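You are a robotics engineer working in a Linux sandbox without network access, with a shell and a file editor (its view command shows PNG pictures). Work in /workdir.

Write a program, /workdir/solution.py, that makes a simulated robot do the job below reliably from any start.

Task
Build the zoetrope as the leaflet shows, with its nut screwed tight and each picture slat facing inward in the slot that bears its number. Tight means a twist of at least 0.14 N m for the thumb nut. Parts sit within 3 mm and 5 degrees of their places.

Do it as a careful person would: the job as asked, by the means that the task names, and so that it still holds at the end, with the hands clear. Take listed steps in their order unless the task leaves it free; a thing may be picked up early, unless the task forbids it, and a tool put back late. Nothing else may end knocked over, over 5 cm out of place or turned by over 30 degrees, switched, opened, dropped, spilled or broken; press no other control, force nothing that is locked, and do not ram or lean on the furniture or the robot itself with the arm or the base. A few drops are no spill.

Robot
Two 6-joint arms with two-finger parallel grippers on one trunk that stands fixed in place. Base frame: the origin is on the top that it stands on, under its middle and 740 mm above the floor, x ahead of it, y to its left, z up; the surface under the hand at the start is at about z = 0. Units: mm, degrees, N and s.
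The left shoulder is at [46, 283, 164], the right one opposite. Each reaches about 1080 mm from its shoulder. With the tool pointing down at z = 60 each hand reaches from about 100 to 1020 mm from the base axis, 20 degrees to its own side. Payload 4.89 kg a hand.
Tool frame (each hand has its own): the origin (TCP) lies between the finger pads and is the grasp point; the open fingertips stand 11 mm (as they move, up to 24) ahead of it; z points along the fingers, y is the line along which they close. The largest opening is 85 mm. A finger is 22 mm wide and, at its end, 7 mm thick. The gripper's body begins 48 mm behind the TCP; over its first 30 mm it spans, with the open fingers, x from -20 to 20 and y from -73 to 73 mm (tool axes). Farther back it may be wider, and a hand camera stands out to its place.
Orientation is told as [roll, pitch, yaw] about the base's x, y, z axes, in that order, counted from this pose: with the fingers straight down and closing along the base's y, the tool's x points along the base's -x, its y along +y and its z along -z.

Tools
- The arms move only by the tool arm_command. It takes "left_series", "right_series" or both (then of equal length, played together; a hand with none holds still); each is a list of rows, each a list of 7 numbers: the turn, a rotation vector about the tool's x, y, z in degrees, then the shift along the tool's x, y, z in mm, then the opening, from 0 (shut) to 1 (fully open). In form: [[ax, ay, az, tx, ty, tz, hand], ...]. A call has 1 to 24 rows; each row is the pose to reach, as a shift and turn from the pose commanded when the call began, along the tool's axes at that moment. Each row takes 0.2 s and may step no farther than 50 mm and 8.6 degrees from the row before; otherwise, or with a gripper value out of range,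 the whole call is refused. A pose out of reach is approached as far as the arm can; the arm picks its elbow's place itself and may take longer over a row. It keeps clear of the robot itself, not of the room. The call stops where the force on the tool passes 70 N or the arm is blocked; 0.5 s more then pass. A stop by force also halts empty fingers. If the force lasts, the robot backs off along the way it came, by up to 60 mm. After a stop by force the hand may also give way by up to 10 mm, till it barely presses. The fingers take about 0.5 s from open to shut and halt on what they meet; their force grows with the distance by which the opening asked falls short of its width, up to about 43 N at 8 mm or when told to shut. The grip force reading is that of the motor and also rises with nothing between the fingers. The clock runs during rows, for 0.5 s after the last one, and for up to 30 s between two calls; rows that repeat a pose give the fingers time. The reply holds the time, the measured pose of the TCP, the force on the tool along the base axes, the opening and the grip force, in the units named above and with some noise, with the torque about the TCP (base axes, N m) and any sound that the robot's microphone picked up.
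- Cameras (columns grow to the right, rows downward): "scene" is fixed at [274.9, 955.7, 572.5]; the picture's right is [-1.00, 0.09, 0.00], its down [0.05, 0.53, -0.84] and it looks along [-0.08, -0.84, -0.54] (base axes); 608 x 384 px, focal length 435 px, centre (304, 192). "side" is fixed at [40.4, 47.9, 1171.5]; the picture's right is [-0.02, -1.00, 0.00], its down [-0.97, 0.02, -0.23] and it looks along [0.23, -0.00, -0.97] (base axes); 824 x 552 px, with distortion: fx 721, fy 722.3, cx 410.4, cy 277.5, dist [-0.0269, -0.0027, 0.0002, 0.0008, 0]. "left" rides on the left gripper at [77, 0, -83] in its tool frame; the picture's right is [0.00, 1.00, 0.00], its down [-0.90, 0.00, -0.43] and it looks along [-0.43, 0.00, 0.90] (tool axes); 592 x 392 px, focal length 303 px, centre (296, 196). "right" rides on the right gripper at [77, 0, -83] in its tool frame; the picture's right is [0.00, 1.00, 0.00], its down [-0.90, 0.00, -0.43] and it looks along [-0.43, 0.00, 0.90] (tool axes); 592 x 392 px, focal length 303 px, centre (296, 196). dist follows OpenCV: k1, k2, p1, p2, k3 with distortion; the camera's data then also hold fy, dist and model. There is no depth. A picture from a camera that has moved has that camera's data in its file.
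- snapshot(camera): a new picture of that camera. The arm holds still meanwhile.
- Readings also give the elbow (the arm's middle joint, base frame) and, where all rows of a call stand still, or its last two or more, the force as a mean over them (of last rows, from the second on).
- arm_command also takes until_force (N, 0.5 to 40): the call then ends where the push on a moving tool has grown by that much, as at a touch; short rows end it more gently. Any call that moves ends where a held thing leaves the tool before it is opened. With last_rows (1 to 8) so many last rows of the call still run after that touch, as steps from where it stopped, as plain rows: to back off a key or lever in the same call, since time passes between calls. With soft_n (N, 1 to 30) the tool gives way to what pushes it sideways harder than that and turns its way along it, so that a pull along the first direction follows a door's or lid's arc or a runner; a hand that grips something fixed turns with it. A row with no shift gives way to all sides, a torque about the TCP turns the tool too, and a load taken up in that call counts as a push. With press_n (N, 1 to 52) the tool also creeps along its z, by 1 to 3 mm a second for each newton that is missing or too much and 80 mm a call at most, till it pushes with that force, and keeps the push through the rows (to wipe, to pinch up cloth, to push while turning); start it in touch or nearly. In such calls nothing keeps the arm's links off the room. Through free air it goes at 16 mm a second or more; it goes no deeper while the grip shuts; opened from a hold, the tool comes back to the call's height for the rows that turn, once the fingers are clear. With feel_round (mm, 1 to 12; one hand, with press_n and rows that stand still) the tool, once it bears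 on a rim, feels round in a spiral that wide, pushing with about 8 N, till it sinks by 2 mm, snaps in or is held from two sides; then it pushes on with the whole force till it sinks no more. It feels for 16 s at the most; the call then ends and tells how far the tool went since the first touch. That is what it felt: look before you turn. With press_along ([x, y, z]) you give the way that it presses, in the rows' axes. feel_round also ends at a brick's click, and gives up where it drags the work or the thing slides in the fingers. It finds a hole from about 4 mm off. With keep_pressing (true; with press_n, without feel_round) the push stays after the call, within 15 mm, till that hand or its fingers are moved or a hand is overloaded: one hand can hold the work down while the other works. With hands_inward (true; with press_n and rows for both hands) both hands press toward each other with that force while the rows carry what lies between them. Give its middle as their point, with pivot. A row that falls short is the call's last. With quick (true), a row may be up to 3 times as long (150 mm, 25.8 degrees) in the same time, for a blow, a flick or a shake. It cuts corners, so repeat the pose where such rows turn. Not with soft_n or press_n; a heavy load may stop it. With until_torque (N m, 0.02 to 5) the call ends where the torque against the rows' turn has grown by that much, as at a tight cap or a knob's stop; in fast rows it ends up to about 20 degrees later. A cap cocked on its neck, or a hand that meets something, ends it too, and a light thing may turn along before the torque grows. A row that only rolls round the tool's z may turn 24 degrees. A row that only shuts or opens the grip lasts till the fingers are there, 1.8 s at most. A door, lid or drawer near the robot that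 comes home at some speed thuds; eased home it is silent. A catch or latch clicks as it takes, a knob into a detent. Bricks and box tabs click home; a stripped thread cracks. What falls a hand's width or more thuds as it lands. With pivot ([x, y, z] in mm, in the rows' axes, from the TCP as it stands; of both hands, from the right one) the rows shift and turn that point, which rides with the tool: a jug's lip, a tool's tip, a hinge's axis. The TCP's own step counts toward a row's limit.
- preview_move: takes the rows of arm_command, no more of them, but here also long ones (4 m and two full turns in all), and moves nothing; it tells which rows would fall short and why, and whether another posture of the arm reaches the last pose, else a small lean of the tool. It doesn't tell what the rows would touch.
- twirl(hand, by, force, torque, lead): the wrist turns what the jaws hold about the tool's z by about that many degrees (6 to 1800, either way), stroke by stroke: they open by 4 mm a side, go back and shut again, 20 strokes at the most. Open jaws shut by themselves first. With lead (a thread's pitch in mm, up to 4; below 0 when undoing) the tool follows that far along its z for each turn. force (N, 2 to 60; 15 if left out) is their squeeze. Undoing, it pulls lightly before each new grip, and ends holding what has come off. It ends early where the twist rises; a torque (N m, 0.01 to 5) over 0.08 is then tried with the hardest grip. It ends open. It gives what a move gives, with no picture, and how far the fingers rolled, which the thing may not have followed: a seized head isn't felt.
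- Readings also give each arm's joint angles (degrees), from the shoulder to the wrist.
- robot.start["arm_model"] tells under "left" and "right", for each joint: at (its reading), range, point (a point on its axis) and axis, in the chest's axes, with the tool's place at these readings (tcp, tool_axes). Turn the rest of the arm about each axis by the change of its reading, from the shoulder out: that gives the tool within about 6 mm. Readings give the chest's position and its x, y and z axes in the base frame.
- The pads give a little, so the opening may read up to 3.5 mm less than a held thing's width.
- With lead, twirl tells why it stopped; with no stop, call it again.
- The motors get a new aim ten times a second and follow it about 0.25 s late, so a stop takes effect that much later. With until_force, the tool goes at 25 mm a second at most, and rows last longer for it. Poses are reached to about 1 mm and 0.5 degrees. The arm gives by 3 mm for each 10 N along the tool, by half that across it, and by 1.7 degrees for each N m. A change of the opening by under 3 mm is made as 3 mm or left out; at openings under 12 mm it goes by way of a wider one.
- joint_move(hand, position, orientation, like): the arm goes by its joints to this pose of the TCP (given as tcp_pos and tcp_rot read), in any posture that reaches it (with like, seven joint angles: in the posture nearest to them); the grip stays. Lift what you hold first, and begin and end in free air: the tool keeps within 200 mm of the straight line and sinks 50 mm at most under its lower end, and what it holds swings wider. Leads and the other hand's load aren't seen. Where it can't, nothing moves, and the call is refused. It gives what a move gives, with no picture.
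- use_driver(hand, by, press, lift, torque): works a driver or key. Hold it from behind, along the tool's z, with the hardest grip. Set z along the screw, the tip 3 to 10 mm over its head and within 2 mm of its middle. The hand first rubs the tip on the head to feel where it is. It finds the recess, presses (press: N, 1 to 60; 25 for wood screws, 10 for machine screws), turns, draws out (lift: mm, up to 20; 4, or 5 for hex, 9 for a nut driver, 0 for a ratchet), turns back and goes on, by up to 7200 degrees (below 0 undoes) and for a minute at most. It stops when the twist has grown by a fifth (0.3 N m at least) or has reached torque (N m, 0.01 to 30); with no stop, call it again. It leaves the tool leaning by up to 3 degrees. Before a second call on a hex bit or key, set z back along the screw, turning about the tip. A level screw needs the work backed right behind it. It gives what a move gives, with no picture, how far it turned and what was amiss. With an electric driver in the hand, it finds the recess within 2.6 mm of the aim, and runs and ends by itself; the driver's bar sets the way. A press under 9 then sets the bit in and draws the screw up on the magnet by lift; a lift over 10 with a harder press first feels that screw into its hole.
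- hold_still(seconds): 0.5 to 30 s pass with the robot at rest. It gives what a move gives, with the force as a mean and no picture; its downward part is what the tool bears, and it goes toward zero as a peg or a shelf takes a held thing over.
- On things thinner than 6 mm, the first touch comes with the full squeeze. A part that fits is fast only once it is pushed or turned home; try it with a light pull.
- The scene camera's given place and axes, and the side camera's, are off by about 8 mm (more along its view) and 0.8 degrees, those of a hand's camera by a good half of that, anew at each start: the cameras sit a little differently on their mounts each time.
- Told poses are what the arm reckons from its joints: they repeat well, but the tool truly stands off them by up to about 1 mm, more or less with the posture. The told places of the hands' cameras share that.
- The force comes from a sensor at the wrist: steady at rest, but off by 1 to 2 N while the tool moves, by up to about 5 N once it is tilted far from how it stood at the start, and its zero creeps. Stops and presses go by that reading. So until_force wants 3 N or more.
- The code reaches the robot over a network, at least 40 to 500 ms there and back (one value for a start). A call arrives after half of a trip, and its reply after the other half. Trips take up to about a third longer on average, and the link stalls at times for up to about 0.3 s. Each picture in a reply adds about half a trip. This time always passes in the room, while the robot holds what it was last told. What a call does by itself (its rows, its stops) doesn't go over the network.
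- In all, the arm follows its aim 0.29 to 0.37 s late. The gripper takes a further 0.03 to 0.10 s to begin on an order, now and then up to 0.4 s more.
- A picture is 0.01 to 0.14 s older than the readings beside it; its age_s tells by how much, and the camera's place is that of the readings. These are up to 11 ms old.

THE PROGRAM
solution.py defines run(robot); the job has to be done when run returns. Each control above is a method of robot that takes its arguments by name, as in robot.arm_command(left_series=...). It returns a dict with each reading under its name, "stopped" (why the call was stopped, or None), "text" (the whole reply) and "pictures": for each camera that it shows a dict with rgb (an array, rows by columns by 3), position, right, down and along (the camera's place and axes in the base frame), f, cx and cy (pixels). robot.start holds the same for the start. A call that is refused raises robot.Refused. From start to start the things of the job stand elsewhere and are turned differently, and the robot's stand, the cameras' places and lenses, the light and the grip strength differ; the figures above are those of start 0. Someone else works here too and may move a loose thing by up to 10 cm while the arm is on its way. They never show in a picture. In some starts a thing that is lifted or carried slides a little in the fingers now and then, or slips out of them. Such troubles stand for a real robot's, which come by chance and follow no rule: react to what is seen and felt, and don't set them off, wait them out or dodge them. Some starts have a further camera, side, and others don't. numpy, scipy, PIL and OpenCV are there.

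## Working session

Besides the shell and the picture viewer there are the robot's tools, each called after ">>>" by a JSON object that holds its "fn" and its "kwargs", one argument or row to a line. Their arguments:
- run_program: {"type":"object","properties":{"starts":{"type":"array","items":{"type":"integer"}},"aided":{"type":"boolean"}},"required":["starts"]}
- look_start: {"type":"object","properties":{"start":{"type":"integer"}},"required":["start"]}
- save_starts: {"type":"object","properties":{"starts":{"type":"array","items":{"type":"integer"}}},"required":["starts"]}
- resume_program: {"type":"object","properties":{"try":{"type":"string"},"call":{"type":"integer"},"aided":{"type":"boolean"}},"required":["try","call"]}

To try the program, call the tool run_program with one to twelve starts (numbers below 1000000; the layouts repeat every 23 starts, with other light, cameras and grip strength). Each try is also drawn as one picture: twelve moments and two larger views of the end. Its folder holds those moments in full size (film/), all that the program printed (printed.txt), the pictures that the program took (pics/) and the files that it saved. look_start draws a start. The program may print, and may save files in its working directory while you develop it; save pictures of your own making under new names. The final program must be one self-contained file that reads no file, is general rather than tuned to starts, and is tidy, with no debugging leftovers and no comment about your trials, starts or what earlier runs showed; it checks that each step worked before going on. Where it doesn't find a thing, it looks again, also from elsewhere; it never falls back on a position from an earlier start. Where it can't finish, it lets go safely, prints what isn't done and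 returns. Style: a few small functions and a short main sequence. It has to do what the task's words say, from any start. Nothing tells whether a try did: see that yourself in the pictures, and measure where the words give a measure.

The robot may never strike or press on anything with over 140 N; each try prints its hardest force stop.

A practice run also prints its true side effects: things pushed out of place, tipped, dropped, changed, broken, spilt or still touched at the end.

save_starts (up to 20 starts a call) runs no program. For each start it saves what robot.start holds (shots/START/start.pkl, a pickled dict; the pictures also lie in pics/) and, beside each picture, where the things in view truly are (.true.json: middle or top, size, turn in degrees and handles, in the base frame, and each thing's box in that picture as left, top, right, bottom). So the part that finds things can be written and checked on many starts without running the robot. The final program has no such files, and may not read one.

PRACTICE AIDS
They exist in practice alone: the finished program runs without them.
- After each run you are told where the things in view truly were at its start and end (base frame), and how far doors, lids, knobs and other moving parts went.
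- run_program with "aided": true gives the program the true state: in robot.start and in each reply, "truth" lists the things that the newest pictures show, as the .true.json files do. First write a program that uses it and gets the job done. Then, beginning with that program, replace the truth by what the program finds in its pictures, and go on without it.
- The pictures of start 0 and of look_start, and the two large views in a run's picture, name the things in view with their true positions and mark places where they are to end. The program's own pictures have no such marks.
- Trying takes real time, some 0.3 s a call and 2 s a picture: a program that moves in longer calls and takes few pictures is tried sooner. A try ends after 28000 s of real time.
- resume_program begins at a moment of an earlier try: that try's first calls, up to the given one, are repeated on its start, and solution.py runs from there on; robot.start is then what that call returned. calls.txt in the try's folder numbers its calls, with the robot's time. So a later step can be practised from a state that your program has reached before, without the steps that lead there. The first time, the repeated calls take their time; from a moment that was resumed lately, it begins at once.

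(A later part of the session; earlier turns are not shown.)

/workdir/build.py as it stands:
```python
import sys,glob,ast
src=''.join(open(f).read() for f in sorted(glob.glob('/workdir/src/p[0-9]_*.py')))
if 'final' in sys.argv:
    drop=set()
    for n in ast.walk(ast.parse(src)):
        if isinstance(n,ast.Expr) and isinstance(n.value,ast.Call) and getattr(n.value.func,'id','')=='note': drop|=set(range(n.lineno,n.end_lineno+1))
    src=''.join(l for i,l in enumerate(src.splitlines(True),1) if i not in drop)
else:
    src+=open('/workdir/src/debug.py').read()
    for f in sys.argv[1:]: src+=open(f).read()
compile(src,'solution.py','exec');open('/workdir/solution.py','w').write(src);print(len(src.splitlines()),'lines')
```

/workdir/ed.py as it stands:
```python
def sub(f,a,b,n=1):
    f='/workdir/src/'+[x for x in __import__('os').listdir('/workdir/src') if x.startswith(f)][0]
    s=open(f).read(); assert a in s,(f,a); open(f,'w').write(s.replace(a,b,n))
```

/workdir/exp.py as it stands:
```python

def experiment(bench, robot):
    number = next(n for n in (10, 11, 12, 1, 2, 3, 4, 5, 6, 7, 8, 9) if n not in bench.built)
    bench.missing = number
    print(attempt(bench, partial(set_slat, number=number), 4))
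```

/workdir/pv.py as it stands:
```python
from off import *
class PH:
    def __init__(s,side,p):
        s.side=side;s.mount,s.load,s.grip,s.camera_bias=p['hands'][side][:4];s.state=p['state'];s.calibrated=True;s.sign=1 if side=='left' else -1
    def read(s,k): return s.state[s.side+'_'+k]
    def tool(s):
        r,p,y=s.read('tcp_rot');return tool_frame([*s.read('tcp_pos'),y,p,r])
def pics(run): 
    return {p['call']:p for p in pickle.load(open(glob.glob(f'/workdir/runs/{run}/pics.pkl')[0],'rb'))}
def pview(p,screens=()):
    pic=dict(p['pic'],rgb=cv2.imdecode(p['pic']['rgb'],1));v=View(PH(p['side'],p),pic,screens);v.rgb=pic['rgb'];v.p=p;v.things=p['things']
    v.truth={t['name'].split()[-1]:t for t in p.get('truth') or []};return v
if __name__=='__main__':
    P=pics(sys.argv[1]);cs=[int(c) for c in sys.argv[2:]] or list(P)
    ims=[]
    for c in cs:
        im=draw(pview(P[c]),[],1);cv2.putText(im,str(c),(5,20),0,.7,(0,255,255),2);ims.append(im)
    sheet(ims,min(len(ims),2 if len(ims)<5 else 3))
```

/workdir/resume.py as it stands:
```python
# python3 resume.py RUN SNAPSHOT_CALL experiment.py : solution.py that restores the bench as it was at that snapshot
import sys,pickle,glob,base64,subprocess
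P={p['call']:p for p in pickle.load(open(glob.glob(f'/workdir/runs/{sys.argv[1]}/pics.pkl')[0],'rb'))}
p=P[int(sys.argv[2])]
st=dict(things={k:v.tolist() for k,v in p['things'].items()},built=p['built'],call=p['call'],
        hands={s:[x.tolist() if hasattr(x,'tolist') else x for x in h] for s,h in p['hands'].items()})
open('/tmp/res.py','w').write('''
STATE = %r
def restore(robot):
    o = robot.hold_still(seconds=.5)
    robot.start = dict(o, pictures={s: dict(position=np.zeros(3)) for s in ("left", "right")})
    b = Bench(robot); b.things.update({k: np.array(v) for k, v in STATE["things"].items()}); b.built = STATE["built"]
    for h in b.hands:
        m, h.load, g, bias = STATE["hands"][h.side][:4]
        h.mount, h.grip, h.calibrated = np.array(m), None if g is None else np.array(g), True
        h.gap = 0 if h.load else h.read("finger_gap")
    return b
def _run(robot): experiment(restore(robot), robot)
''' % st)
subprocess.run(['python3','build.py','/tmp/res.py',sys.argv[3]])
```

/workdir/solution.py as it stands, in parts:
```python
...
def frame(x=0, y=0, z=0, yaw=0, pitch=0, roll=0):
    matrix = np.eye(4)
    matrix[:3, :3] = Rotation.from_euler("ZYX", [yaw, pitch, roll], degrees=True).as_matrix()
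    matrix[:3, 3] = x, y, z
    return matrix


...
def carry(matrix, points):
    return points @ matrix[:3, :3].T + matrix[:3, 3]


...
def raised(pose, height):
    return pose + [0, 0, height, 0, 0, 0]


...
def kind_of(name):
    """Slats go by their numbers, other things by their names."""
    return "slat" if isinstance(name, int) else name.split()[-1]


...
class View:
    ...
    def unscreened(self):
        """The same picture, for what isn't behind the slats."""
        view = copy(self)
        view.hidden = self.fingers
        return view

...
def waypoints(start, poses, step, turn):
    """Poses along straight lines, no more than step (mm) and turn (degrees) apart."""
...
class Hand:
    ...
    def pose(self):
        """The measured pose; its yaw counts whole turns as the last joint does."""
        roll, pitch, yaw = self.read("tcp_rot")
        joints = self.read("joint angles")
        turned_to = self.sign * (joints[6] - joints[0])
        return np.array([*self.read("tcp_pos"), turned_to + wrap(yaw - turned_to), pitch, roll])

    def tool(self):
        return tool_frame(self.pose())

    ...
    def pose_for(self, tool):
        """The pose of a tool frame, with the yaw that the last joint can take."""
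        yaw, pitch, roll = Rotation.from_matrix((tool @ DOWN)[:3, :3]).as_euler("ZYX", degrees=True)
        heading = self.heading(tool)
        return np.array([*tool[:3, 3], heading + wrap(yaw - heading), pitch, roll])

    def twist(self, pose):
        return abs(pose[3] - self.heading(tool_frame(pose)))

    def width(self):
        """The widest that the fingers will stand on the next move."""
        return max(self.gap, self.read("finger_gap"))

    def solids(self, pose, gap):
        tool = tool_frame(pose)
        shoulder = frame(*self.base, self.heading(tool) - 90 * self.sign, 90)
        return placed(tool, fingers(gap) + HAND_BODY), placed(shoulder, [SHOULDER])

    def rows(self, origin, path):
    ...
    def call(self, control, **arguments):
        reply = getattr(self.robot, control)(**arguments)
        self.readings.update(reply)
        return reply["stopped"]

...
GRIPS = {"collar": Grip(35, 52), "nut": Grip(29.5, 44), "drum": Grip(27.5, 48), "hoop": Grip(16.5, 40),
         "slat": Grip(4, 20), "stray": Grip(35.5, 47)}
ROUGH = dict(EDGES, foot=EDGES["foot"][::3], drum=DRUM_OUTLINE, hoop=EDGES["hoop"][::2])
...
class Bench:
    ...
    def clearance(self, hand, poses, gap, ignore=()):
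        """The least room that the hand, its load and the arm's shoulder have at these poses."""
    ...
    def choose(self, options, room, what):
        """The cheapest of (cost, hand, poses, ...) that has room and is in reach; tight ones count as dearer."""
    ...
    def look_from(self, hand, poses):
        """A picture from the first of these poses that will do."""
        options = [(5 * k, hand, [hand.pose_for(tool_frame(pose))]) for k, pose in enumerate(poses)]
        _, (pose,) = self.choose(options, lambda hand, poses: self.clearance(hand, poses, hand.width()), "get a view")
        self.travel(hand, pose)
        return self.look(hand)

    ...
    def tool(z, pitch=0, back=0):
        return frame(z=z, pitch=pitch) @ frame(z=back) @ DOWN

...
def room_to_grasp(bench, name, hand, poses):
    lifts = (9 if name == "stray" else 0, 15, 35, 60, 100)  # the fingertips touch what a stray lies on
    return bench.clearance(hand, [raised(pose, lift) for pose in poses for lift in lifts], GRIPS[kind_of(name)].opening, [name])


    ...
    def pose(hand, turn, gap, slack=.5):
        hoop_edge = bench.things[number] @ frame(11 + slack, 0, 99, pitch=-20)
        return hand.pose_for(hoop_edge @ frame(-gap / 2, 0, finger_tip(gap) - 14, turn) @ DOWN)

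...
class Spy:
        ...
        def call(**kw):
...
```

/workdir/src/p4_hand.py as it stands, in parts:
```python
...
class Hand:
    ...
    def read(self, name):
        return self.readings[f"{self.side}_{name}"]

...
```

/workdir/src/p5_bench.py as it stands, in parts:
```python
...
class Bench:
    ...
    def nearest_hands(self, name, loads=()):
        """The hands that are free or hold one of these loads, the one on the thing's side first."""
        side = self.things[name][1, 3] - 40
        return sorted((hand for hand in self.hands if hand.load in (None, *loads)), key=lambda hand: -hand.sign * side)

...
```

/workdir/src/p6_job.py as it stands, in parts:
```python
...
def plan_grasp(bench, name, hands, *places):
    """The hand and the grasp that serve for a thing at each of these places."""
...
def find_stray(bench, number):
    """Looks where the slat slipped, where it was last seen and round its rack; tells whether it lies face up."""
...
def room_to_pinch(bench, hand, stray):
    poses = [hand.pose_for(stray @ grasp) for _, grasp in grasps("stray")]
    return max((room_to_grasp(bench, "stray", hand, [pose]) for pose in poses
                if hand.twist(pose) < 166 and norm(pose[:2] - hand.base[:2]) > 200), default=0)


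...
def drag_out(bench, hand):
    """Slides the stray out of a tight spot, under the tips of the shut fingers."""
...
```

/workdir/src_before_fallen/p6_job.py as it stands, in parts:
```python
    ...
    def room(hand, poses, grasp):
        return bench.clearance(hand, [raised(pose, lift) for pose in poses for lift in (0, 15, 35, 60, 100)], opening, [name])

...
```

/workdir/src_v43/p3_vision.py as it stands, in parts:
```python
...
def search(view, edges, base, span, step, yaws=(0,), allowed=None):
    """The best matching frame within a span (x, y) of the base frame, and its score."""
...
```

View /workdir/runs/044_start139/film.png

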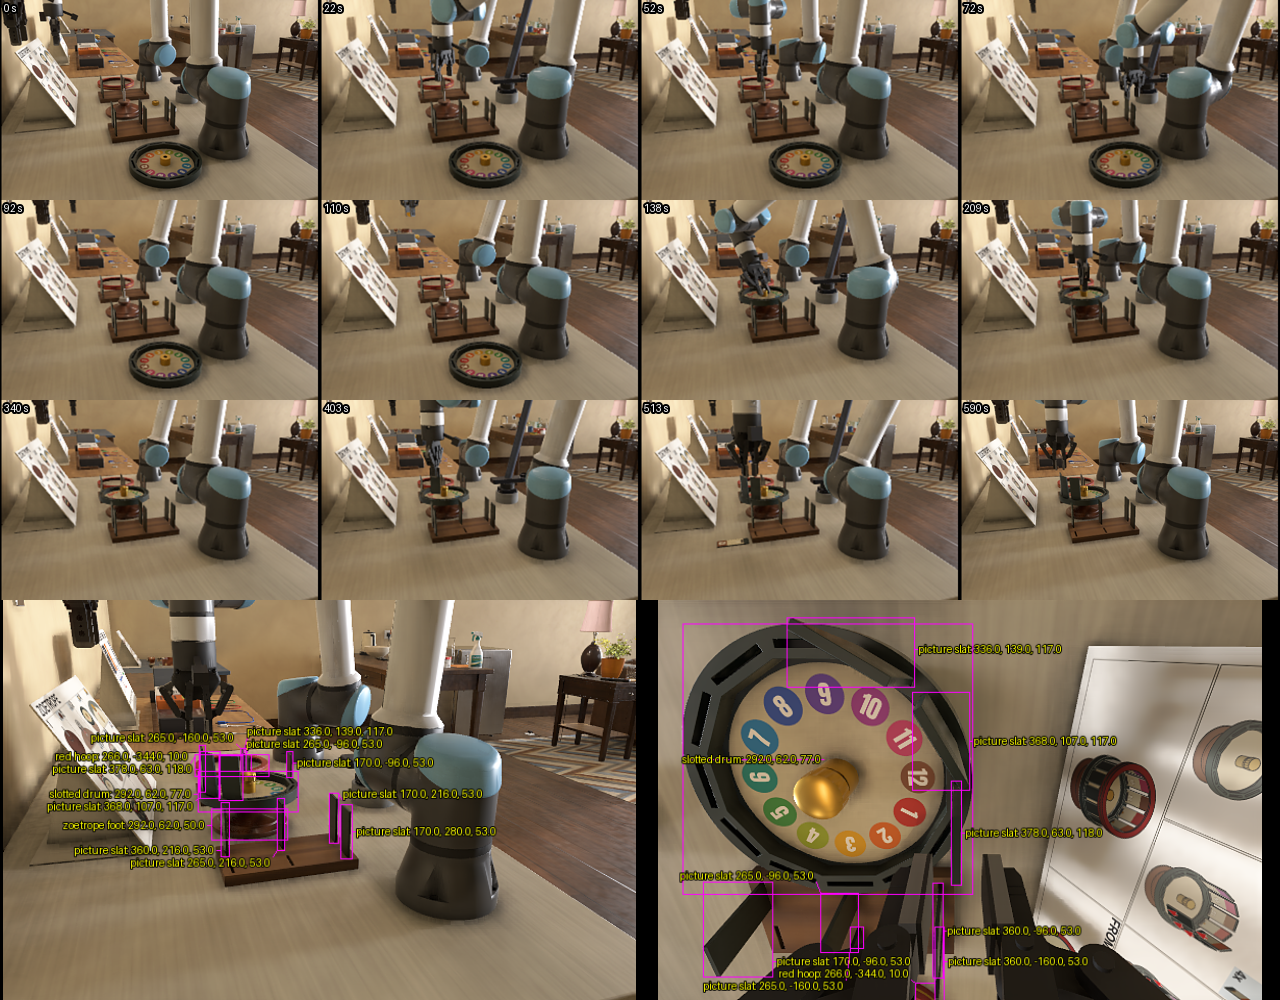

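>>> {"fn": "resume_program", "kwargs": {
  "try": "043_start146",
  "call": 368,
  "aided": true
}}

```text
start 146: the program ran to its end; ended at 919 s after 67 calls; force stops 0; side effects: none; picture: runs/045_start146/film.png
truly, at the start (base frame, mm): zoetrope foot middle [354.0, 140.0, 50.0], turned -103.0 degrees; steel collar middle [183.0, 82.0, 7.0], turned -92.0 degrees; slotted drum middle [275.0, 514.0, 13.0], turned -106.0 degrees; picture slat middle [315.0, -46.0, 53.0], turned -90.0 degrees; picture slat middle [220.0, 266.0, 53.0], turned -90.0 degrees; picture slat middle [410.0, 266.0, 53.0], turned -90.0 degrees; picture slat middle [220.0, -46.0, 53.0], turned -90.0 degrees; picture slat middle [315.0, 266.0, 53.0], turned -90.0 degrees; picture slat middle [410.0, -46.0, 53.0], turned -90.0 degrees; picture slat middle [220.0, 330.0, 53.0], turned -90.0 degrees; picture slat middle [315.0, -110.0, 53.0], turned -90.0 degrees; picture slat middle [410.0, -110.0, 53.0], turned -90.0 degrees; picture slat middle [315.0, 330.0, 53.0], turned -90.0 degrees; picture slat middle [220.0, -110.0, 53.0], turned -90.0 degrees; picture slat middle [410.0, 330.0, 53.0], turned -90.0 degrees; red hoop middle [318.0, -291.0, 10.0], turned -101.0 degrees
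truly, at the end (base frame, mm): zoetrope foot middle [354.0, 139.0, 50.0], turned -103.0 degrees; steel collar middle [354.0, 139.0, 57.0], turned -91.0 degrees; slotted drum middle [353.0, 139.0, 77.0], turned -105.0 degrees; picture slat middle [433.0, 118.0, 117.0], turned -105.0 degrees; picture slat middle [416.0, 76.0, 117.0], turned -135.0 degrees; picture slat middle [375.0, 56.0, 118.0], turned -165.0 degrees; picture slat middle [331.0, 57.0, 118.0], turned 165.0 degrees; picture slat middle [292.0, 79.0, 118.0], turned 135.0 degrees; picture slat middle [273.0, 118.0, 117.0], turned 105.0 degrees; picture slat middle [155.0, 310.0, 2.0], turned -65.0 degrees; picture slat middle [315.0, -110.0, 53.0], turned -90.0 degrees; picture slat middle [410.0, -110.0, 53.0], turned -90.0 degrees; picture slat middle [375.0, 219.0, 117.0], turned -15.0 degrees; picture slat middle [417.0, 202.0, 117.0], turned -45.0 degrees; picture slat middle [434.0, 160.0, 117.0], turned -75.0 degrees; red hoop middle [318.0, -291.0, 10.0], turned -101.0 degrees
there is no way to free the slat
```

```bash
cd /workdir && grep -E "chose (free|take|hand)|unreach|closed|TROUBLE|found stray|preview" runs/045_start146/log.txt | cut -c1-190 | head -14
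```

```text
800 #2 preview left hand would fall short: row 2 (row 2: the arm would meet the robot's body; short by 10.0 mm and 0.0 degrees; no clear posture reaches the last pose from here; it does with
800 #2 unreachable left [[209.0 330.1 150.0 0.02 0.00 0.00]]
800 #3 preview left hand would fall short: row 2 (row 2: the arm would meet the robot's body; short by 12.0 mm and 0.0 degrees; no clear posture reaches the last pose from here; it does with
800 #3 unreachable left [[209.0 330.1 150.0 25.0 0.00 0.00]]
800 #4 preview left hand would fall short: row 2 (row 2: the arm would meet the robot's body; short by 32.0 mm and 0.0 degrees; no clear posture reaches the last pose from here; it does with
800 #4 unreachable left [[209.0 330.1 150.0 60.0 0.00 0.00]]
800 #5 preview left hand would fall short: row 2 (row 2: the arm would meet the robot's body; short by 51.0 mm and 0.0 degrees; no clear posture reaches the last pose from here; it does with
800 #5 unreachable left [[209.0 330.1 150.0 -60.0 0.00 0.00]]
800 #6 preview left hand would fall short: row 3 (row 3: the arm would meet the robot's body; short by 53.0 mm and 0.0 degrees; no clear posture reaches the last pose from here; it does with
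800 #6 unreachable left [[209.0 330.1 150.0 120.0 0.00 0.00]]
800 #7 preview left hand would fall short: row 3 (row 3: the arm would meet the robot's body; short by 32.0 mm and 0.0 degrees; no clear posture reaches the last pose from here; it does with
800 #7 unreachable left [[209.0 330.1 150.0 -120.0 0.00 0.00]]
804 #11 preview left hand would fall short: row 2 (row 2: the arm would meet the robot's body; short by 50.0 mm and 0.0 degrees; no clear posture reaches the last pose from here; it does wit
804 #11 unreachable left [[179.0 330.1 210.0 0.02 0.00 0.00]]
```

```bash
cd /workdir && grep -E "chose |closed|TROUBLE|found stray" runs/045_start146/log.txt | cut -c1-190 | head -14; grep -E "unreach" runs/045_start146/log.txt | cut -c1-120 | sed -n 8,24p; grep -E "chose take the slat left" runs/043_start146/log.txt | cut -c1-120
```

```text
800 #8 chose get a view left [239.2 268.8 150.0 0.02 0.00 0.00] cost 35 room 68.9
804 #18 chose get a view left [216.7 268.8 210.0 0.02 0.00 0.00] cost 35 room 82.8
810 #20 found stray <[205.2 300.1 26.1 15.3 -6.20 -119.9]> tipped 0.31 TRUE [[[155.0 310.0 2.00] -65.0 90]]
810 #21 chose get a view left [219.0 330.1 230.0 -95.4 0.00 0.00] cost 0 room 52.7
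822 #24 chose get a view left [219.0 330.1 230.0 14.6 0.00 0.00] cost 0 room 62.8
826 #27 chose get a view left [219.0 330.1 230.0 124.6 0.00 0.00] cost 0 room 75.8
831 #29 found stray <[154.3 309.8 -0.64 -155.0 0.63 4.38]> False 0.88 TRUE [[[155.0 310.0 2.00] -65.0 90]]
831 #31 TROUBLE there is no way to free the slat [0 0]
831 #32 chose get a view left [200.0 309.8 230.0 -102.7 0.00 0.00] cost 0 room 50.5
848 #36 chose get a view left [200.0 309.8 230.0 7.27 0.00 0.00] cost 0 room 58.7
853 #39 chose get a view left [200.0 309.8 230.0 117.3 0.00 0.00] cost 0 room 72.1
858 #41 found stray <[154.5 309.9 -1.03 -154.9 0.36 2.58]> False 0.85 TRUE [[[155.0 310.0 2.00] -65.0 90]]
858 #43 TROUBLE there is no way to free the slat [0 0]
858 #44 chose get a view left [200.0 309.9 230.0 -102.7 0.00 0.00] cost 0 room 50.5
804 #12 unreachable left [[179.0 330.1 210.0 25.0 0.00 0.00]]
804 #13 unreachable left [[179.0 330.1 210.0 -25.0 0.00 0.00]]
804 #14 unreachable left [[179.0 330.1 210.0 60.0 0.00 0.00]]
804 #15 unreachable left [[179.0 330.1 210.0 -60.0 0.00 0.00]]
804 #16 unreachable left [[179.0 330.1 210.0 120.0 0.00 0.00]]
804 #17 unreachable left [[179.0 330.1 210.0 -120.0 0.00 0.00]]
440 #162 chose take the slat left [314.5 330.2 92.0 -90.0 0.00 0.00] cost 6.57 room 29.8
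506 #199 chose take the slat left [409.5 330.2 92.0 90.0 0.00 0.00] cost 5.69 room 12.0
569 #235 chose take the slat left [219.5 266.2 92.0 -90.0 0.00 0.00] cost 5.50 room 12.0
598 #252 chose take the slat left [409.5 266.2 92.0 -90.0 0.00 0.00] cost 20.7 room 7.00
669 #289 chose take the slat left [314.5 266.2 92.0 90.0 0.00 0.00] cost 6.49 room 12.0
694 #304 chose take the slat left [314.3 266.0 92.0 90.0 0.00 0.00] cost 6.50 room 12.0
765 #344 chose take the slat left [219.5 327.6 91.8 -90.0 10.0 0.00] cost 15.8 room 15.3
791 #362 chose take the slat left [219.0 327.5 91.8 -90.0 10.0 0.00] cost 15.8 room 15.3
```

```bash
cd /workdir && export OMP_NUM_THREADS=1 && cat > /tmp/e.py <<'E'
import sys; sys.path.insert(0,'/workdir')
from ed import sub
sub('p6','''    hands = bench.nearest_hands("stray")
    if room_to_pinch(bench, hands[0], bench.things["stray"]) < 4:
        drag_out(bench, hands[0])
        face_up = find_stray(bench, number)
    giver, grasp = plan_grasp(bench, "stray", hands, bench.things["stray"])
''','''    try:
        giver, grasp = plan_grasp(bench, "stray", bench.nearest_hands("stray"), bench.things["stray"])
    except Trouble:
        drag_out(bench, bench.nearest_hands("stray")[0])
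        raise
''')
E
python3 /tmp/e.py; python3 resume.py 043_start146 368 exp.py
```

```text
1540 lines
```

>>> {"fn": "resume_program", "kwargs": {
  "try": "043_start146",
  "call": 368,
  "aided": true
}}

```text
start 146: the program ran to its end; ended at 944 s after 100 calls; force stops 0; side effects: none; picture: runs/046_start146/film.png
truly, at the start (base frame, mm): zoetrope foot middle [354.0, 140.0, 50.0], turned -103.0 degrees; steel collar middle [183.0, 82.0, 7.0], turned -92.0 degrees; slotted drum middle [275.0, 514.0, 13.0], turned -106.0 degrees; picture slat middle [315.0, -46.0, 53.0], turned -90.0 degrees; picture slat middle [220.0, 266.0, 53.0], turned -90.0 degrees; picture slat middle [410.0, 266.0, 53.0], turned -90.0 degrees; picture slat middle [220.0, -46.0, 53.0], turned -90.0 degrees; picture slat middle [315.0, 266.0, 53.0], turned -90.0 degrees; picture slat middle [410.0, -46.0, 53.0], turned -90.0 degrees; picture slat middle [220.0, 330.0, 53.0], turned -90.0 degrees; picture slat middle [315.0, -110.0, 53.0], turned -90.0 degrees; picture slat middle [410.0, -110.0, 53.0], turned -90.0 degrees; picture slat middle [315.0, 330.0, 53.0], turned -90.0 degrees; picture slat middle [220.0, -110.0, 53.0], turned -90.0 degrees; picture slat middle [410.0, 330.0, 53.0], turned -90.0 degrees; red hoop middle [318.0, -291.0, 10.0], turned -101.0 degrees
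truly, at the end (base frame, mm): zoetrope foot middle [354.0, 139.0, 50.0], turned -103.0 degrees; slotted drum middle [353.0, 139.0, 77.0], turned -105.0 degrees; picture slat middle [433.0, 118.0, 117.0], turned -105.0 degrees; picture slat middle [416.0, 76.0, 117.0], turned -135.0 degrees; picture slat middle [375.0, 56.0, 118.0], turned -165.0 degrees; picture slat middle [331.0, 57.0, 118.0], turned 165.0 degrees; picture slat middle [292.0, 79.0, 118.0], turned 135.0 degrees; picture slat middle [273.0, 118.0, 117.0], turned 105.0 degrees; picture slat middle [155.0, 310.0, 2.0], turned -65.0 degrees; picture slat middle [315.0, -110.0, 53.0], turned -90.0 degrees; picture slat middle [410.0, -110.0, 53.0], turned -90.0 degrees; picture slat middle [375.0, 219.0, 117.0], turned -15.0 degrees; picture slat middle [417.0, 202.0, 117.0], turned -45.0 degrees; picture slat middle [434.0, 160.0, 117.0], turned -75.0 degrees; red hoop middle [318.0, -291.0, 10.0], turned -101.0 degrees; thumb nut middle [354.0, 139.0, 100.0], turned 14.0 degrees
there is no way to free the slat
```

```bash
cd /workdir && export OMP_NUM_THREADS=1 && grep -E "chose (free|take|hand)|closed|TROUBLE|found stray" runs/046_start146/log.txt | cut -c1-190 | head -10;  grep -E -B1 "unreachable right" runs/046_start146/log.txt | cut -c1-150 | head -8; python3 resume.py 043_start140 356 exp.py
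```

```text
810 #20 found stray <[209.9 295.7 9.49 15.0 -5.12 -122.0]> tipped 0.31 TRUE [[[155.0 310.0 2.00] -65.0 90]]
832 #29 found stray <[154.3 309.9 -1.40 -155.0 0.28 2.68]> False 0.86 TRUE [[[155.0 310.0 2.00] -65.0 90]]
846 #40 TROUBLE there is no way to free the slat [0 0]
864 #49 found stray <[154.3 309.8 -1.37 25.0 -0.43 -2.84]> False 0.84 TRUE [[[155.0 310.0 2.00] -65.0 90]]
878 #60 TROUBLE there is no way to free the slat [0 0]
896 #69 found stray <[154.4 309.9 -1.48 -154.9 -0.00 4.37]> False 0.84 TRUE [[[155.0 310.0 2.00] -65.0 90]]
909 #80 TROUBLE there is no way to free the slat [0 0]
927 #89 found stray <[154.4 310.0 -0.63 25.0 -0.36 -2.94]> False 0.85 TRUE [[[155.0 310.0 2.00] -65.0 90]]
940 #100 TROUBLE there is no way to free the slat [0 0]
846 #35 preview right hand would fall short: row 2, 3 (row 2: the arm would meet the other arm; short by 50.0 mm and 2.0 degrees; no clear posture rea
846 #35 unreachable right [[163.9 314.4 20.2 25.0 29.7 -0.00]]
846 #36 preview right hand would fall short: row 2, 3 (row 2: the arm would meet the other arm; short by 78.0 mm and 3.0 degrees; no clear posture rea
846 #36 unreachable right [[170.1 317.3 19.7 25.0 14.7 -0.00]]
846 #37 preview right hand would fall short: row 2, 3 (row 2: the arm would meet the other arm; short by 20.0 mm and 1.0 degrees; no clear posture rea
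846 #37 unreachable right [[174.8 319.4 20.2 25.0 29.7 -0.00]]
846 #38 preview right hand would fall short: row 2, 3 (row 2: the arm would meet the other arm; short by 67.0 mm and 3.0 degrees; no clear posture rea
846 #38 unreachable right [[153.0 309.3 20.1 25.0 29.7 -0.00]]
1540 lines
```

>>> {"fn": "resume_program", "kwargs": {
  "try": "043_start140",
  "call": 356,
  "aided": true
}}

```text
start 140: the program ran to its end; ended at 796 s after 73 calls; force stops 0; side effects: none; picture: runs/047_start140/film.png
truly, at the start (base frame, mm): zoetrope foot middle [358.0, 108.0, 50.0], turned -90.0 degrees; steel collar middle [205.0, 120.0, 7.0], turned -103.0 degrees; slotted drum middle [275.0, 488.0, 13.0], turned -104.0 degrees; picture slat middle [315.0, -46.0, 53.0], turned -90.0 degrees; picture slat middle [220.0, 266.0, 53.0], turned -90.0 degrees; picture slat middle [410.0, 266.0, 53.0], turned -90.0 degrees; picture slat middle [220.0, -46.0, 53.0], turned -90.0 degrees; picture slat middle [315.0, 266.0, 53.0], turned -90.0 degrees; picture slat middle [410.0, -46.0, 53.0], turned -90.0 degrees; picture slat middle [220.0, 330.0, 53.0], turned -90.0 degrees; picture slat middle [315.0, -110.0, 53.0], turned -90.0 degrees; picture slat middle [410.0, -110.0, 53.0], turned -90.0 degrees; picture slat middle [315.0, 330.0, 53.0], turned -90.0 degrees; picture slat middle [220.0, -110.0, 53.0], turned -90.0 degrees; picture slat middle [410.0, 330.0, 53.0], turned -90.0 degrees; red hoop middle [231.0, -279.0, 10.0], turned -88.0 degrees
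truly, at the end (base frame, mm): zoetrope foot middle [358.0, 108.0, 50.0], turned -90.0 degrees; steel collar middle [358.0, 108.0, 57.0], turned -103.0 degrees; slotted drum middle [358.0, 108.0, 77.0], turned -105.0 degrees; picture slat middle [444.0, 85.0, 117.0], turned -105.0 degrees; picture slat middle [421.0, 45.0, 117.0], turned -135.0 degrees; picture slat middle [380.0, 24.0, 118.0], turned -165.0 degrees; picture slat middle [335.0, 24.0, 118.0], turned 165.0 degrees; picture slat middle [295.0, 45.0, 117.0], turned 135.0 degrees; picture slat middle [334.0, -78.0, 21.0], turned 43.0 degrees; picture slat middle [220.0, 330.0, 53.0], turned -90.0 degrees; picture slat middle [313.0, -110.0, 53.0], turned -90.0 degrees; picture slat middle [412.0, -110.0, 53.0], turned -90.0 degrees; picture slat middle [380.0, 194.0, 117.0], turned -15.0 degrees; picture slat middle [421.0, 171.0, 117.0], turned -45.0 degrees; picture slat middle [444.0, 131.0, 117.0], turned -75.0 degrees; red hoop middle [231.0, -279.0, 10.0], turned -88.0 degrees
there is no way to free the slat
```

```bash
cd /workdir && export OMP_NUM_THREADS=1 && grep -E "chose (free|take|hand)|closed|TROUBLE|found stray|dragged|feel|reply" runs/047_start140/log.txt | cut -c1-230 | head -14; python3 - <<'E'
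import sys; sys.path.insert(0,'/workdir')
from pv import *
print(list(pics('047_start140')))
E
```

```text
666 #7 found stray <[396.5 79.8 38.5 2.88 -8.97 -75.7]> tipped 0.31 TRUE [[[355.0 -54.0 21.0] -87.0 90]]
685 #16 found stray <[355.0 -54.0 17.9 -176.6 0.05 1.28]> False 0.92 TRUE [[[355.0 -54.0 21.0] -87.0 90]]
685 #17 chose free the slat right [355.0 -54.0 44.2 90.0 0.00 0.00] cost 55.2 room 2.80
706 #20 feel right [-0.21 -0.47 2.77 -0.10 0.20 0.00] [0.10 0.40 0.70] stopped in row 3 (right hand): the force on the tool changed by as much as was asked; the commanded pose now lies on the row's line, as far along as the tool g
708 #21 dragged [26.0 -15.0 0.00 0.00 0.00 0.00] [-0.79 0.03 2.57 0.00 0.10 0.10] [-1.80 1.50 3.90]
709 #24 TROUBLE there is no way to take the stray [0 0]
711 #25 feel right [-0.50 0.00 -0.30 0.00 0.00 0.10] [-0.30 0.70 -1.10] None
726 #35 found stray <[374.3 -63.6 17.5 -176.6 -0.58 0.49]> False 0.93 TRUE [[[374.0 -64.0 21.0] -87.0 90]]
726 #36 chose take the stray right [374.5 -63.6 36.3 3.44 0.58 -0.00] cost 25.9 room 4.02
741 #40 feel right [-0.72 -0.20 4.26 -0.14 -0.08 0.00] [-0.30 0.80 0.80] stopped in row 3 (right hand): the force on the tool changed by as much as was asked; the commanded pose now lies on the row's line, as far along as the tool
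744 #42 closed stray 36.0 20.7 [0.00 0.70 -0.50]
744 #43 pic closed
745 #46 chose hand the slat over right [340.0 -139.3 192.6 -90.0 45.0 0.00] cost 0 room 49.7
748 #47 reply arm_command [stopped in row 8 (right hand): the held thing left the tool; the commanded pose is now the measured one]
[4, 7, 10, 13, 16, 23, 24, 29, 32, 35, 43, 45, 48, 49, 53, 56, 59, 60, 61, 65, 68, 71, 72, 73]
```

```bash
cd /workdir && export OMP_NUM_THREADS=1 && awk '$2=="#42"||$2=="#43"||$2=="#44"||$2=="#45"||$2=="#47"||$2=="#49"' runs/047_start140/log.txt | cut -c1-200; grep -n "slipped\|!!" runs/043_start140/log.txt | cut -c1-170 | head; python3 pv.py 047_start140 43 45 48 49;  grep -l "stray slipped" runs/*/log.txt; grep -c "closed stray" runs/*/log.txt | awk -F: '{s+=$2} END{print s}'
```

```text
744 #42 closed stray 36.0 20.7 [0.00 0.70 -0.50]
744 #43 truth-in-hand stray [0.38 -0.56 -1.52] tilt 90 0.40 at [374.7 -63.4 42.6] gap 36.0
744 #43 pic closed
745 #45 truth-in-hand stray [-0.08 -0.28 -1.22] tilt 90 0.50 at [374.3 -63.7 97.9] gap 36.0
745 #45 pic lifted
748 #47 truth-in-hand!! stray [8.14 105.4 55.1] tilt 2 12.0 at [364.5 -83.3 192.4] gap 25.2
748 #47 reply arm_command [stopped in row 8 (right hand): the held thing left the tool; the commanded pose is now the measured one]
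748 #49 TROUBLE the stray slipped out of the fingers [0 0]
87:137 #108 truth-in-hand!! drum [-4.46 0.02 5.29] tilt 0 0.13 at [364.7 107.7 150.6] gap 27.9
88:137 #109 truth-in-hand!! drum [-4.46 0.02 5.29] tilt 0 0.13 at [364.7 107.7 150.6] gap 27.9
157:426 #191 truth-in-hand!! 11 [0.51 0.36 2.81] tilt 0 0.30 at [419.5 168.7 195.6] gap 3.90
158:426 #192 truth-in-hand!! 11 [0.51 0.36 2.81] tilt 0 0.30 at [419.5 168.7 195.6] gap 3.90
160:428 #193 truth-in-hand!! 11 [0.86 0.49 2.61] tilt 1 0.51 at [418.7 167.5 190.4] gap 3.90
161:430 #194 truth-in-hand!! 11 [1.08 -0.28 2.71] tilt 0 0.20 at [418.7 167.7 157.5] gap 3.90
173:451 #208 truth-in-hand!! 12 [0.03 -1.80 53.5] tilt 1 0.00 at [409.2 330.4 146.0] gap 0.00
175:451 #210 TROUBLE the slat slipped out of the fingers [0 0]
runs/031_start97/log.txt
runs/033_start97/log.txt
runs/035_start123/log.txt
runs/043_start142/log.txt
runs/047_start140/log.txt
80
```

View /workdir/v/a.png

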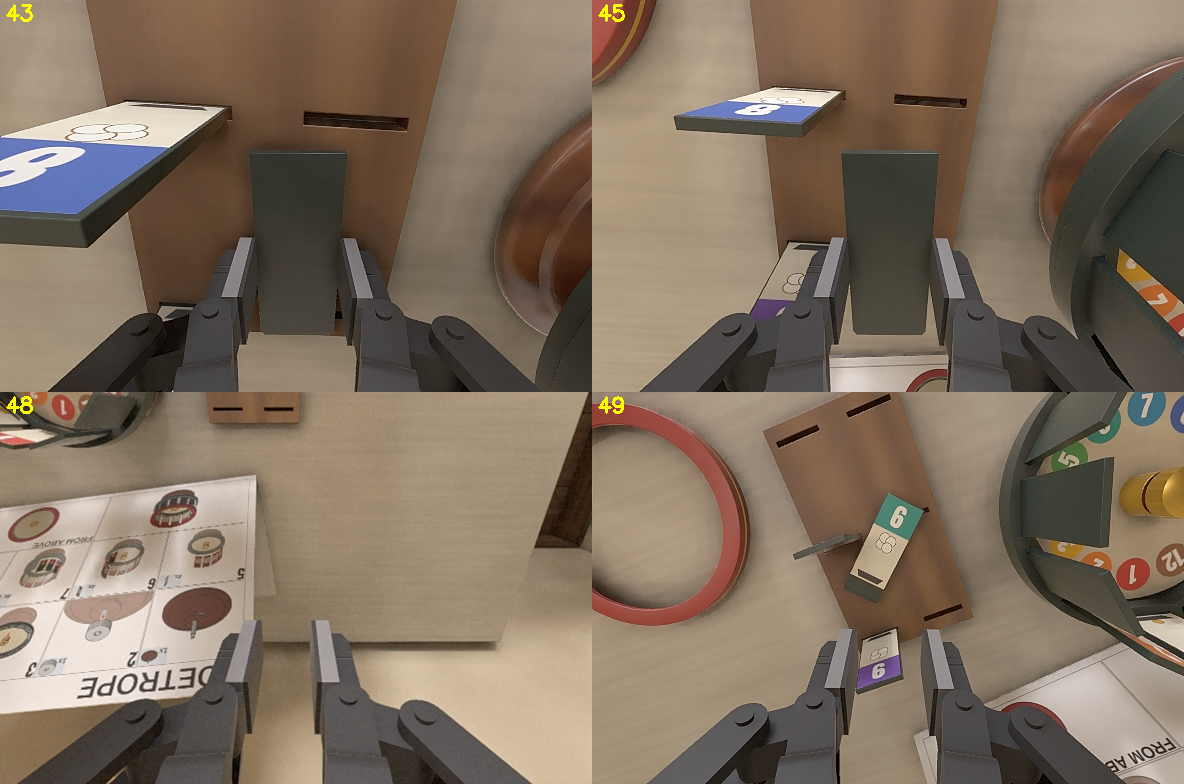

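```bash
cd /workdir && python3 - <<'E'
import glob,re
seen=set()
for f in sorted(glob.glob('runs/*/log.txt')):
    L=open(f).read().split('\n');s=f.split('/')[1]
    for i,l in enumerate(L):
        m=re.search(r'TROUBLE the (\w+) slipped',l)
        if m:
            j=max([k for k in range(i) if ' closed ' in L[k] and 'pic' not in L[k]] or [0])
            key=(s.split('_')[1],L[j].split()[3] if j else '')
            if key in seen: continue
            seen.add(key)
            t=[x for x in L[j:i] if '!!' in x]
            at=re.search(r'at (\[.*?\])',t[-1]).group(1) if t else ''
            print(s,m.group(1),key[1],'dt',int(l.split()[0])-int(L[j].split()[0]),at,'thud' if any('thud' in x for x in L[j:i]) else '')
E
ls runs | cut -d_ -f2 | sort -u | wc -l
```

```text
017_start7 slat 4 dt 2 [220.0 -45.3 155.1] 
023_start48 slat 7 dt 2 [219.4 327.1 146.7] 
023_start50 slat 12 dt 2 [409.6 330.6 146.6] 
023_start53 slat 2 dt 1 [219.7 266.0 147.0] 
023_start56 slat 1 dt 1 [315.9 -45.3 147.3] 
026_start75 drum drum dt 1 [280.6 425.6 88.5] 
026_start76 drum drum dt 1 [265.7 461.6 87.8] 
028_start100 slat 3 dt 1 [409.9 265.8 146.9] 
028_start102 slat 11 dt 2 [219.4 -109.6 146.7] 
028_start102 slat 9 dt 2 [409.5 -109.8 146.7] 
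028_start103 slat 8 dt 2 [314.6 -109.8 147.4] 
028_start94 drum drum dt 3 [296.5 414.7 153.0] 
028_start94 slat 8 dt 1 [314.8 -110.3 147.5] 
028_start95 drum drum dt 1 [280.7 467.8 88.6] 
028_start95 slat 2 dt 2 [220.1 264.8 146.6] 
028_start95 slat 8 dt 1 [314.5 -110.0 147.5] 
028_start97 slat 11 dt 2 [219.8 -110.3 146.3] 
028_start97 slat 5 dt 2 [314.5 266.0 147.3] 
028_start99 slat 8 dt 1 [314.5 -110.1 147.3] 
031_start97 stray stray dt 6 [366.3 284.8 247.5] thud
035_start123 stray stray dt 5 [180.8 81.0 106.2] 
043_start140 slat 12 dt 1 [409.2 330.4 146.0] 
043_start142 stray stray dt 36 [352.7 367.7 192.8] thud
043_start143 drum drum dt 2 [427.1 515.4 88.4] 
043_start144 nut nut dt 2  
043_start145 nut nut dt 2  thud
047_start140 stray stray dt 4 [364.5 -83.3 192.4] 
76
```

```bash
cd /workdir && python3 build.py final && awk 'length>120{print FILENAME": "FNR": "length}' solution.py | wc -l; awk 'length>125{print FNR": "length": "$0}' solution.py; python3 - <<'E'
import ast,collections
src=open('/workdir/solution.py').read();t=ast.parse(src)
uses=collections.Counter([n.id for n in ast.walk(t) if isinstance(n,ast.Name) and isinstance(n.ctx,ast.Load)]+[n.attr for n in ast.walk(t) if isinstance(n,ast.Attribute) and isinstance(n.ctx,ast.Load)])
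for n in ast.walk(t):
    if isinstance(n,(ast.FunctionDef,ast.ClassDef)) and not uses[n.name]: print('unused def',n.name)
    if isinstance(n,ast.Name) and isinstance(n.ctx,ast.Store) and not uses[n.id]: print('unused',n.id,n.lineno)
    if isinstance(n,ast.alias) and not uses[n.asname or n.name]: print('unused import',n.name)
for f in ast.walk(t):
    if isinstance(f,ast.FunctionDef):
        L={n.id for n in ast.walk(f) if isinstance(n,ast.Name) and isinstance(n.ctx,ast.Load)}
        for n in ast.walk(f):
            if isinstance(n,ast.Name) and isinstance(n.ctx,ast.Store) and n.id not in L and n.id!='_': print('local unused',f.name,n.id)
        for a in f.args.args:
            if a.arg not in L and a.arg!='self': print('arg unused',f.name,a.arg)
print(sorted([(f.end_lineno-f.lineno,f.name) for f in ast.walk(t) if isinstance(f,ast.FunctionDef)])[-8:])
E
```

```text
1437 lines
21
551: 128:         stopped = self.call("arm_command", **self.rows(self.pose(), waypoints(self.pose(), [pose], step, 4)), until_force=force)
643: 126:         if best[0] > 3 or best[0] > self.clearance(hand, best[1][:1], hand.width()) - 1:  # or no tighter than where it begins
725: 130:         score, found = search(view, ROUGH[kind], middle, (250, 420), step, range(-20, 21, 5) if kind == "rack" else (0,), allowed)
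795: 128:     views = [bench.look_from(hand, [np.r_[carry(rack, np.array([x, -hand.sign * y, 165])), yaw, 0, 0] for y in ys]).unscreened()
838: 135:         return [(abs(pitch), frame(yaw=yaw) @ frame(z=72) @ tool(0, pitch, 15)) for yaw in (90, -90) for pitch in (0, 10, 20, -10, 30)]
853: 128:     return bench.clearance(hand, [raised(pose, lift) for pose in poses for lift in lifts], GRIPS[kind_of(name)].opening, [name])
863: 135:     hand, _, grasp = bench.choose(options, lambda hand, poses, _: room_to_grasp(bench, name, hand, poses), f"take the {kind_of(name)}")
928: 130: ROUND_PROBES = [(0, 0)] + [(r * np.cos(a), r * np.sin(a)) for r, n in ((1.6, 6), (3.2, 10)) for a in np.arange(n) * 2 * np.pi / n]
946: 137:         options, lambda hand, poses, _: bench.clearance(hand, [poses[0], raised(poses[0], lift)], GRIPS[hand.load].opening, bench.built),
1109: 131:         hand, [raised(pose, lift) for pose in (*poses, np.mean(poses, 0)) for lift in (6, 40, 80)], 0, ["stray"]), "free the slat")
1127: 135:     options = [(turn + cost, giver, [giver.pose_for(stray @ inv(giver.grip))]) for cost, *place in stations for turn in (0, 15, 30, 45)
1369: 129:     options = [(40 * rank + hand.twist(start) / 15, hand, [start], turn) for rank, hand in enumerate(bench.nearest_hands("drum"))
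unused def run
unused def __init__
unused def __init__
unused def __init__
unused _ 775
unused _ 907
unused _ 1064
unused _ 1207
unused _ 1251
unused _ 1410
unused _ 364
unused _ 749
unused _ 863
unused _ 945
unused _ 1002
unused _ 1043
unused _ 1108
unused _ 1129
unused _ 1132
unused _ 496
unused _ 689
unused _ 414
unused _ 1086
unused _ 718
unused _ 821
unused _ 358
unused _ 1434
[(16, 'offer'), (16, 'squeeze'), (17, 'grasps'), (17, 'start_nut'), (19, 'spot'), (19, 'survey'), (23, 'find_stray'), (28, 'fit')]
```

```bash
cd /workdir && cat > /tmp/e.py <<'E'
import sys; sys.path.insert(0,'/workdir')
from ed import sub
sub('p4','''        stopped = self.call("arm_command", **self.rows(self.pose(), waypoints(self.pose(), [pose], step, 4)), until_force=force)
''','''        path = waypoints(self.pose(), [pose], step, 4)
        stopped = self.call("arm_command", **self.rows(self.pose(), path), until_force=force)
''')
sub('p5','''    def clearance(self, hand, poses, gap, ignore=()):
        """The least room that the hand, its load and the arm's shoulder have at these poses."""
''','''    def clearance(self, hand, poses, gap=None, ignore=(), lifts=(0,)):
        """The least room that the hand, its load and the arm's shoulder have at these poses, raised by each lift."""
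''')
sub('p5','''        for pose in poses:
            body, shoulder = hand.solids(pose, gap)
''','''        for pose in (raised(pose, lift) for pose in poses for lift in lifts):
            body, shoulder = hand.solids(pose, hand.width() if gap is None else gap)
''')
sub('p5','''        """Up, across and down: the lowest way with room to spare, or None."""''',
'''        """Up, across and down: the lowest way with room to spare, or at least as much as it begins with; else None."""''')
sub('p5','waypoints(ends[0], ends, 20, 15), hand.width())','waypoints(ends[0], ends, 20, 15))')
sub('p5','''        if best[0] > 3 or best[0] > self.clearance(hand, best[1][:1], hand.width()) - 1:  # or no tighter than where it begins
''','''        if best[0] > 3 or best[0] > self.clearance(hand, best[1][:1]) - 1:
''')
sub('p5','space = room(*option[1:])','space = room(hand, poses)')
sub('p5','''self.choose(options, lambda hand, poses: self.clearance(hand, poses, hand.width()), "get a view")''','''self.choose(options, self.clearance, "get a view")''')
sub('p5','''        score, found = search(view, ROUGH[kind], middle, (250, 420), step, range(-20, 21, 5) if kind == "rack" else (0,), allowed)
''','''        yaws = range(-20, 21, 5) if kind == "rack" else (0,)
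        score, found = search(view, ROUGH[kind], middle, (250, 420), step, yaws, allowed)
''')
sub('p6','''    views = [bench.look_from(hand, [np.r_[carry(rack, np.array([x, -hand.sign * y, 165])), yaw, 0, 0] for y in ys]).unscreened()
             for x, ys in ((-95, (25, 50, 0)), (5, (0, 10)))]
''','''    lookouts = [[np.r_[carry(rack, np.array([x, -hand.sign * y, 165])), yaw, 0, 0] for y in ys]
                for x, ys in ((-95, (25, 50, 0)), (5, (0, 10)))]
    views = [bench.look_from(hand, poses).unscreened() for poses in lookouts]
''')
sub('p6','''tool(0, pitch, 15)) for yaw in (90, -90) for pitch in (0, 10, 20, -10, 30)]
''','''tool(0, pitch, 15))
                for yaw in (90, -90) for pitch in (0, 10, 20, -10, 30)]
''')
sub('p6','''    return bench.clearance(hand, [raised(pose, lift) for pose in poses for lift in lifts], GRIPS[kind_of(name)].opening, [name])
''','''    return bench.clearance(hand, poses, GRIPS[kind_of(name)].opening, [name], lifts)
''')
sub('p6','''bench.choose(options, lambda hand, poses, _: room_to_grasp(bench, name, hand, poses), f"take''','''bench.choose(options, partial(room_to_grasp, bench, name), f"take''')
sub('p6','''ROUND_PROBES = [(0, 0)] + [(r * np.cos(a), r * np.sin(a)) for r, n in ((1.6, 6), (3.2, 10)) for a in np.arange(n) * 2 * np.pi / n]
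''','''ROUND_PROBES = [(0, 0)] + [radius * frame(yaw=yaw)[:2, 0]
                           for radius, turn in ((1.6, 60), (3.2, 36)) for yaw in range(0, 360, turn)]
''')
sub('p6','''    _, (pose,), turn = bench.choose(
        options, lambda hand, poses, _: bench.clearance(hand, [poses[0], raised(poses[0], lift)], GRIPS[hand.load].opening, bench.built),
        f"put the {hand.load} on")
''','''    room = partial(bench.clearance, gap=GRIPS[hand.load].opening, ignore=bench.built, lifts=(0, lift))
    _, (pose,), turn = bench.choose(options, room, f"put the {hand.load} on")
''')
sub('p6','''    _, (pose,), place = bench.choose(options, lambda hand, poses, _: bench.clearance(
        hand, [poses[0], raised(poses[0], 50)], max(GRIPS[kind_of(hand.load)].opening, 47)) - 10, "put it down")
''','''    room = partial(bench.clearance, gap=max(GRIPS[kind_of(hand.load)].opening, 47), lifts=(0, 50))
    _, (pose,), place = bench.choose(options, lambda hand, poses: room(hand, poses) - 10, "put it down")
''')
sub('p6','''    _, (start, end) = bench.choose(options, lambda hand, poses: bench.clearance(
        hand, [raised(pose, lift) for pose in (*poses, np.mean(poses, 0)) for lift in (6, 40, 80)], 0, ["stray"]), "free the slat")
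''','''    _, (start, end) = bench.choose(options, lambda hand, poses: bench.clearance(
        hand, [*poses, np.mean(poses, 0)], 0, ["stray"], (6, 40, 80)), "free the slat")
''')
sub('p6','''    options = [(turn + cost, giver, [giver.pose_for(stray @ inv(giver.grip))]) for cost, *place in stations for turn in (0, 15, 30, 45)
''','''    options = [(turn + cost, giver, [giver.pose_for(stray @ inv(giver.grip))])
               for cost, *place in stations for turn in (0, 15, 30, 45)
''')
sub('p6','''bench.choose(options, lambda hand, poses: bench.clearance(hand, poses, hand.gap), "hand the slat over")''','''bench.choose(options, bench.clearance, "hand the slat over")''')
sub('p6','''    options = [(40 * rank + hand.twist(start) / 15, hand, [start], turn) for rank, hand in enumerate(bench.nearest_hands("drum"))
               for turn in (90, -90) for start in [pose(hand, turn, 42, 6)]]
    hand, (start,), turn = bench.choose(
        options, lambda hand, poses, _: bench.clearance(hand, [poses[0], raised(poses[0], 30)], 42), f"reach slat {number}")
''','''    options = [(40 * rank + hand.twist(start) / 15, hand, [start], turn)
               for rank, hand in enumerate(bench.nearest_hands("drum"))
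               for turn in (90, -90) for start in [pose(hand, turn, 42, 6)]]
    hand, (start,), turn = bench.choose(options, partial(bench.clearance, gap=42, lifts=(0, 30)), f"reach slat {number}")
''')
E
python3 /tmp/e.py;python3 build.py final;  awk 'length>120{print FNR": "length": "$0}' solution.py; grep -n "clearance(" solution.py
```

```text
1442 lines
415: 125:     return max([(found @ inv(middle), support * (abs(found[2, 0]) < .2 and tilt_of(found) > 20)) for found, support in fits],
685: 122:         return View(hand, picture, [placed(matrix, SOLID[kind])[0] for kind, matrix in self.standing() if kind == "slat"])
814: 125:     for hand, names in ((bench.right, ("right rack", "hoop")), (bench.left, ("left rack", "drum", "foot", "collar", "nut"))):
819: 121:         bench.things.update({n: bench.things[names[0]] @ place for n, place in enumerate(RACK_SLOTS, 4 - 3 * hand.sign)})
942: 122:     """Carries a round part to a height over its place, turned as suits the arm and with the fingers away from some slats.
957: 123:     """Measures the foot or the drum from where the hand is, and has it searched for if it is gone; returns the picture."""
1044: 123:     options = [(abs(z - 48) + abs(pitch), hand, [hand.pose_for(point @ frame(yaw=turn, pitch=pitch) @ frame(z=15) @ DOWN)])
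1111: 125:                 [start, start + [*shift, 0, 0, 0]]) for shift, room in ways_out(bench, hand) if room > 5 for start in starts]
1377: 121:     hand, (start,), turn = bench.choose(options, partial(bench.clearance, gap=42, lifts=(0, 30)), f"reach slat {number}")
621:    def clearance(self, hand, poses, gap=None, ignore=(), lifts=(0,)):
639:            room = self.clearance(hand, waypoints(ends[0], ends, 20, 15))
644:        if best[0] > 3 or best[0] > self.clearance(hand, best[1][:1]) - 1:
857:    return bench.clearance(hand, poses, GRIPS[kind_of(name)].opening, [name], lifts)
1048:        room_to_grasp(bench, number, hand, poses), bench.clearance(hand, poses, 0)), "lift the slat")
1112:    _, (start, end) = bench.choose(options, lambda hand, poses: bench.clearance(
```

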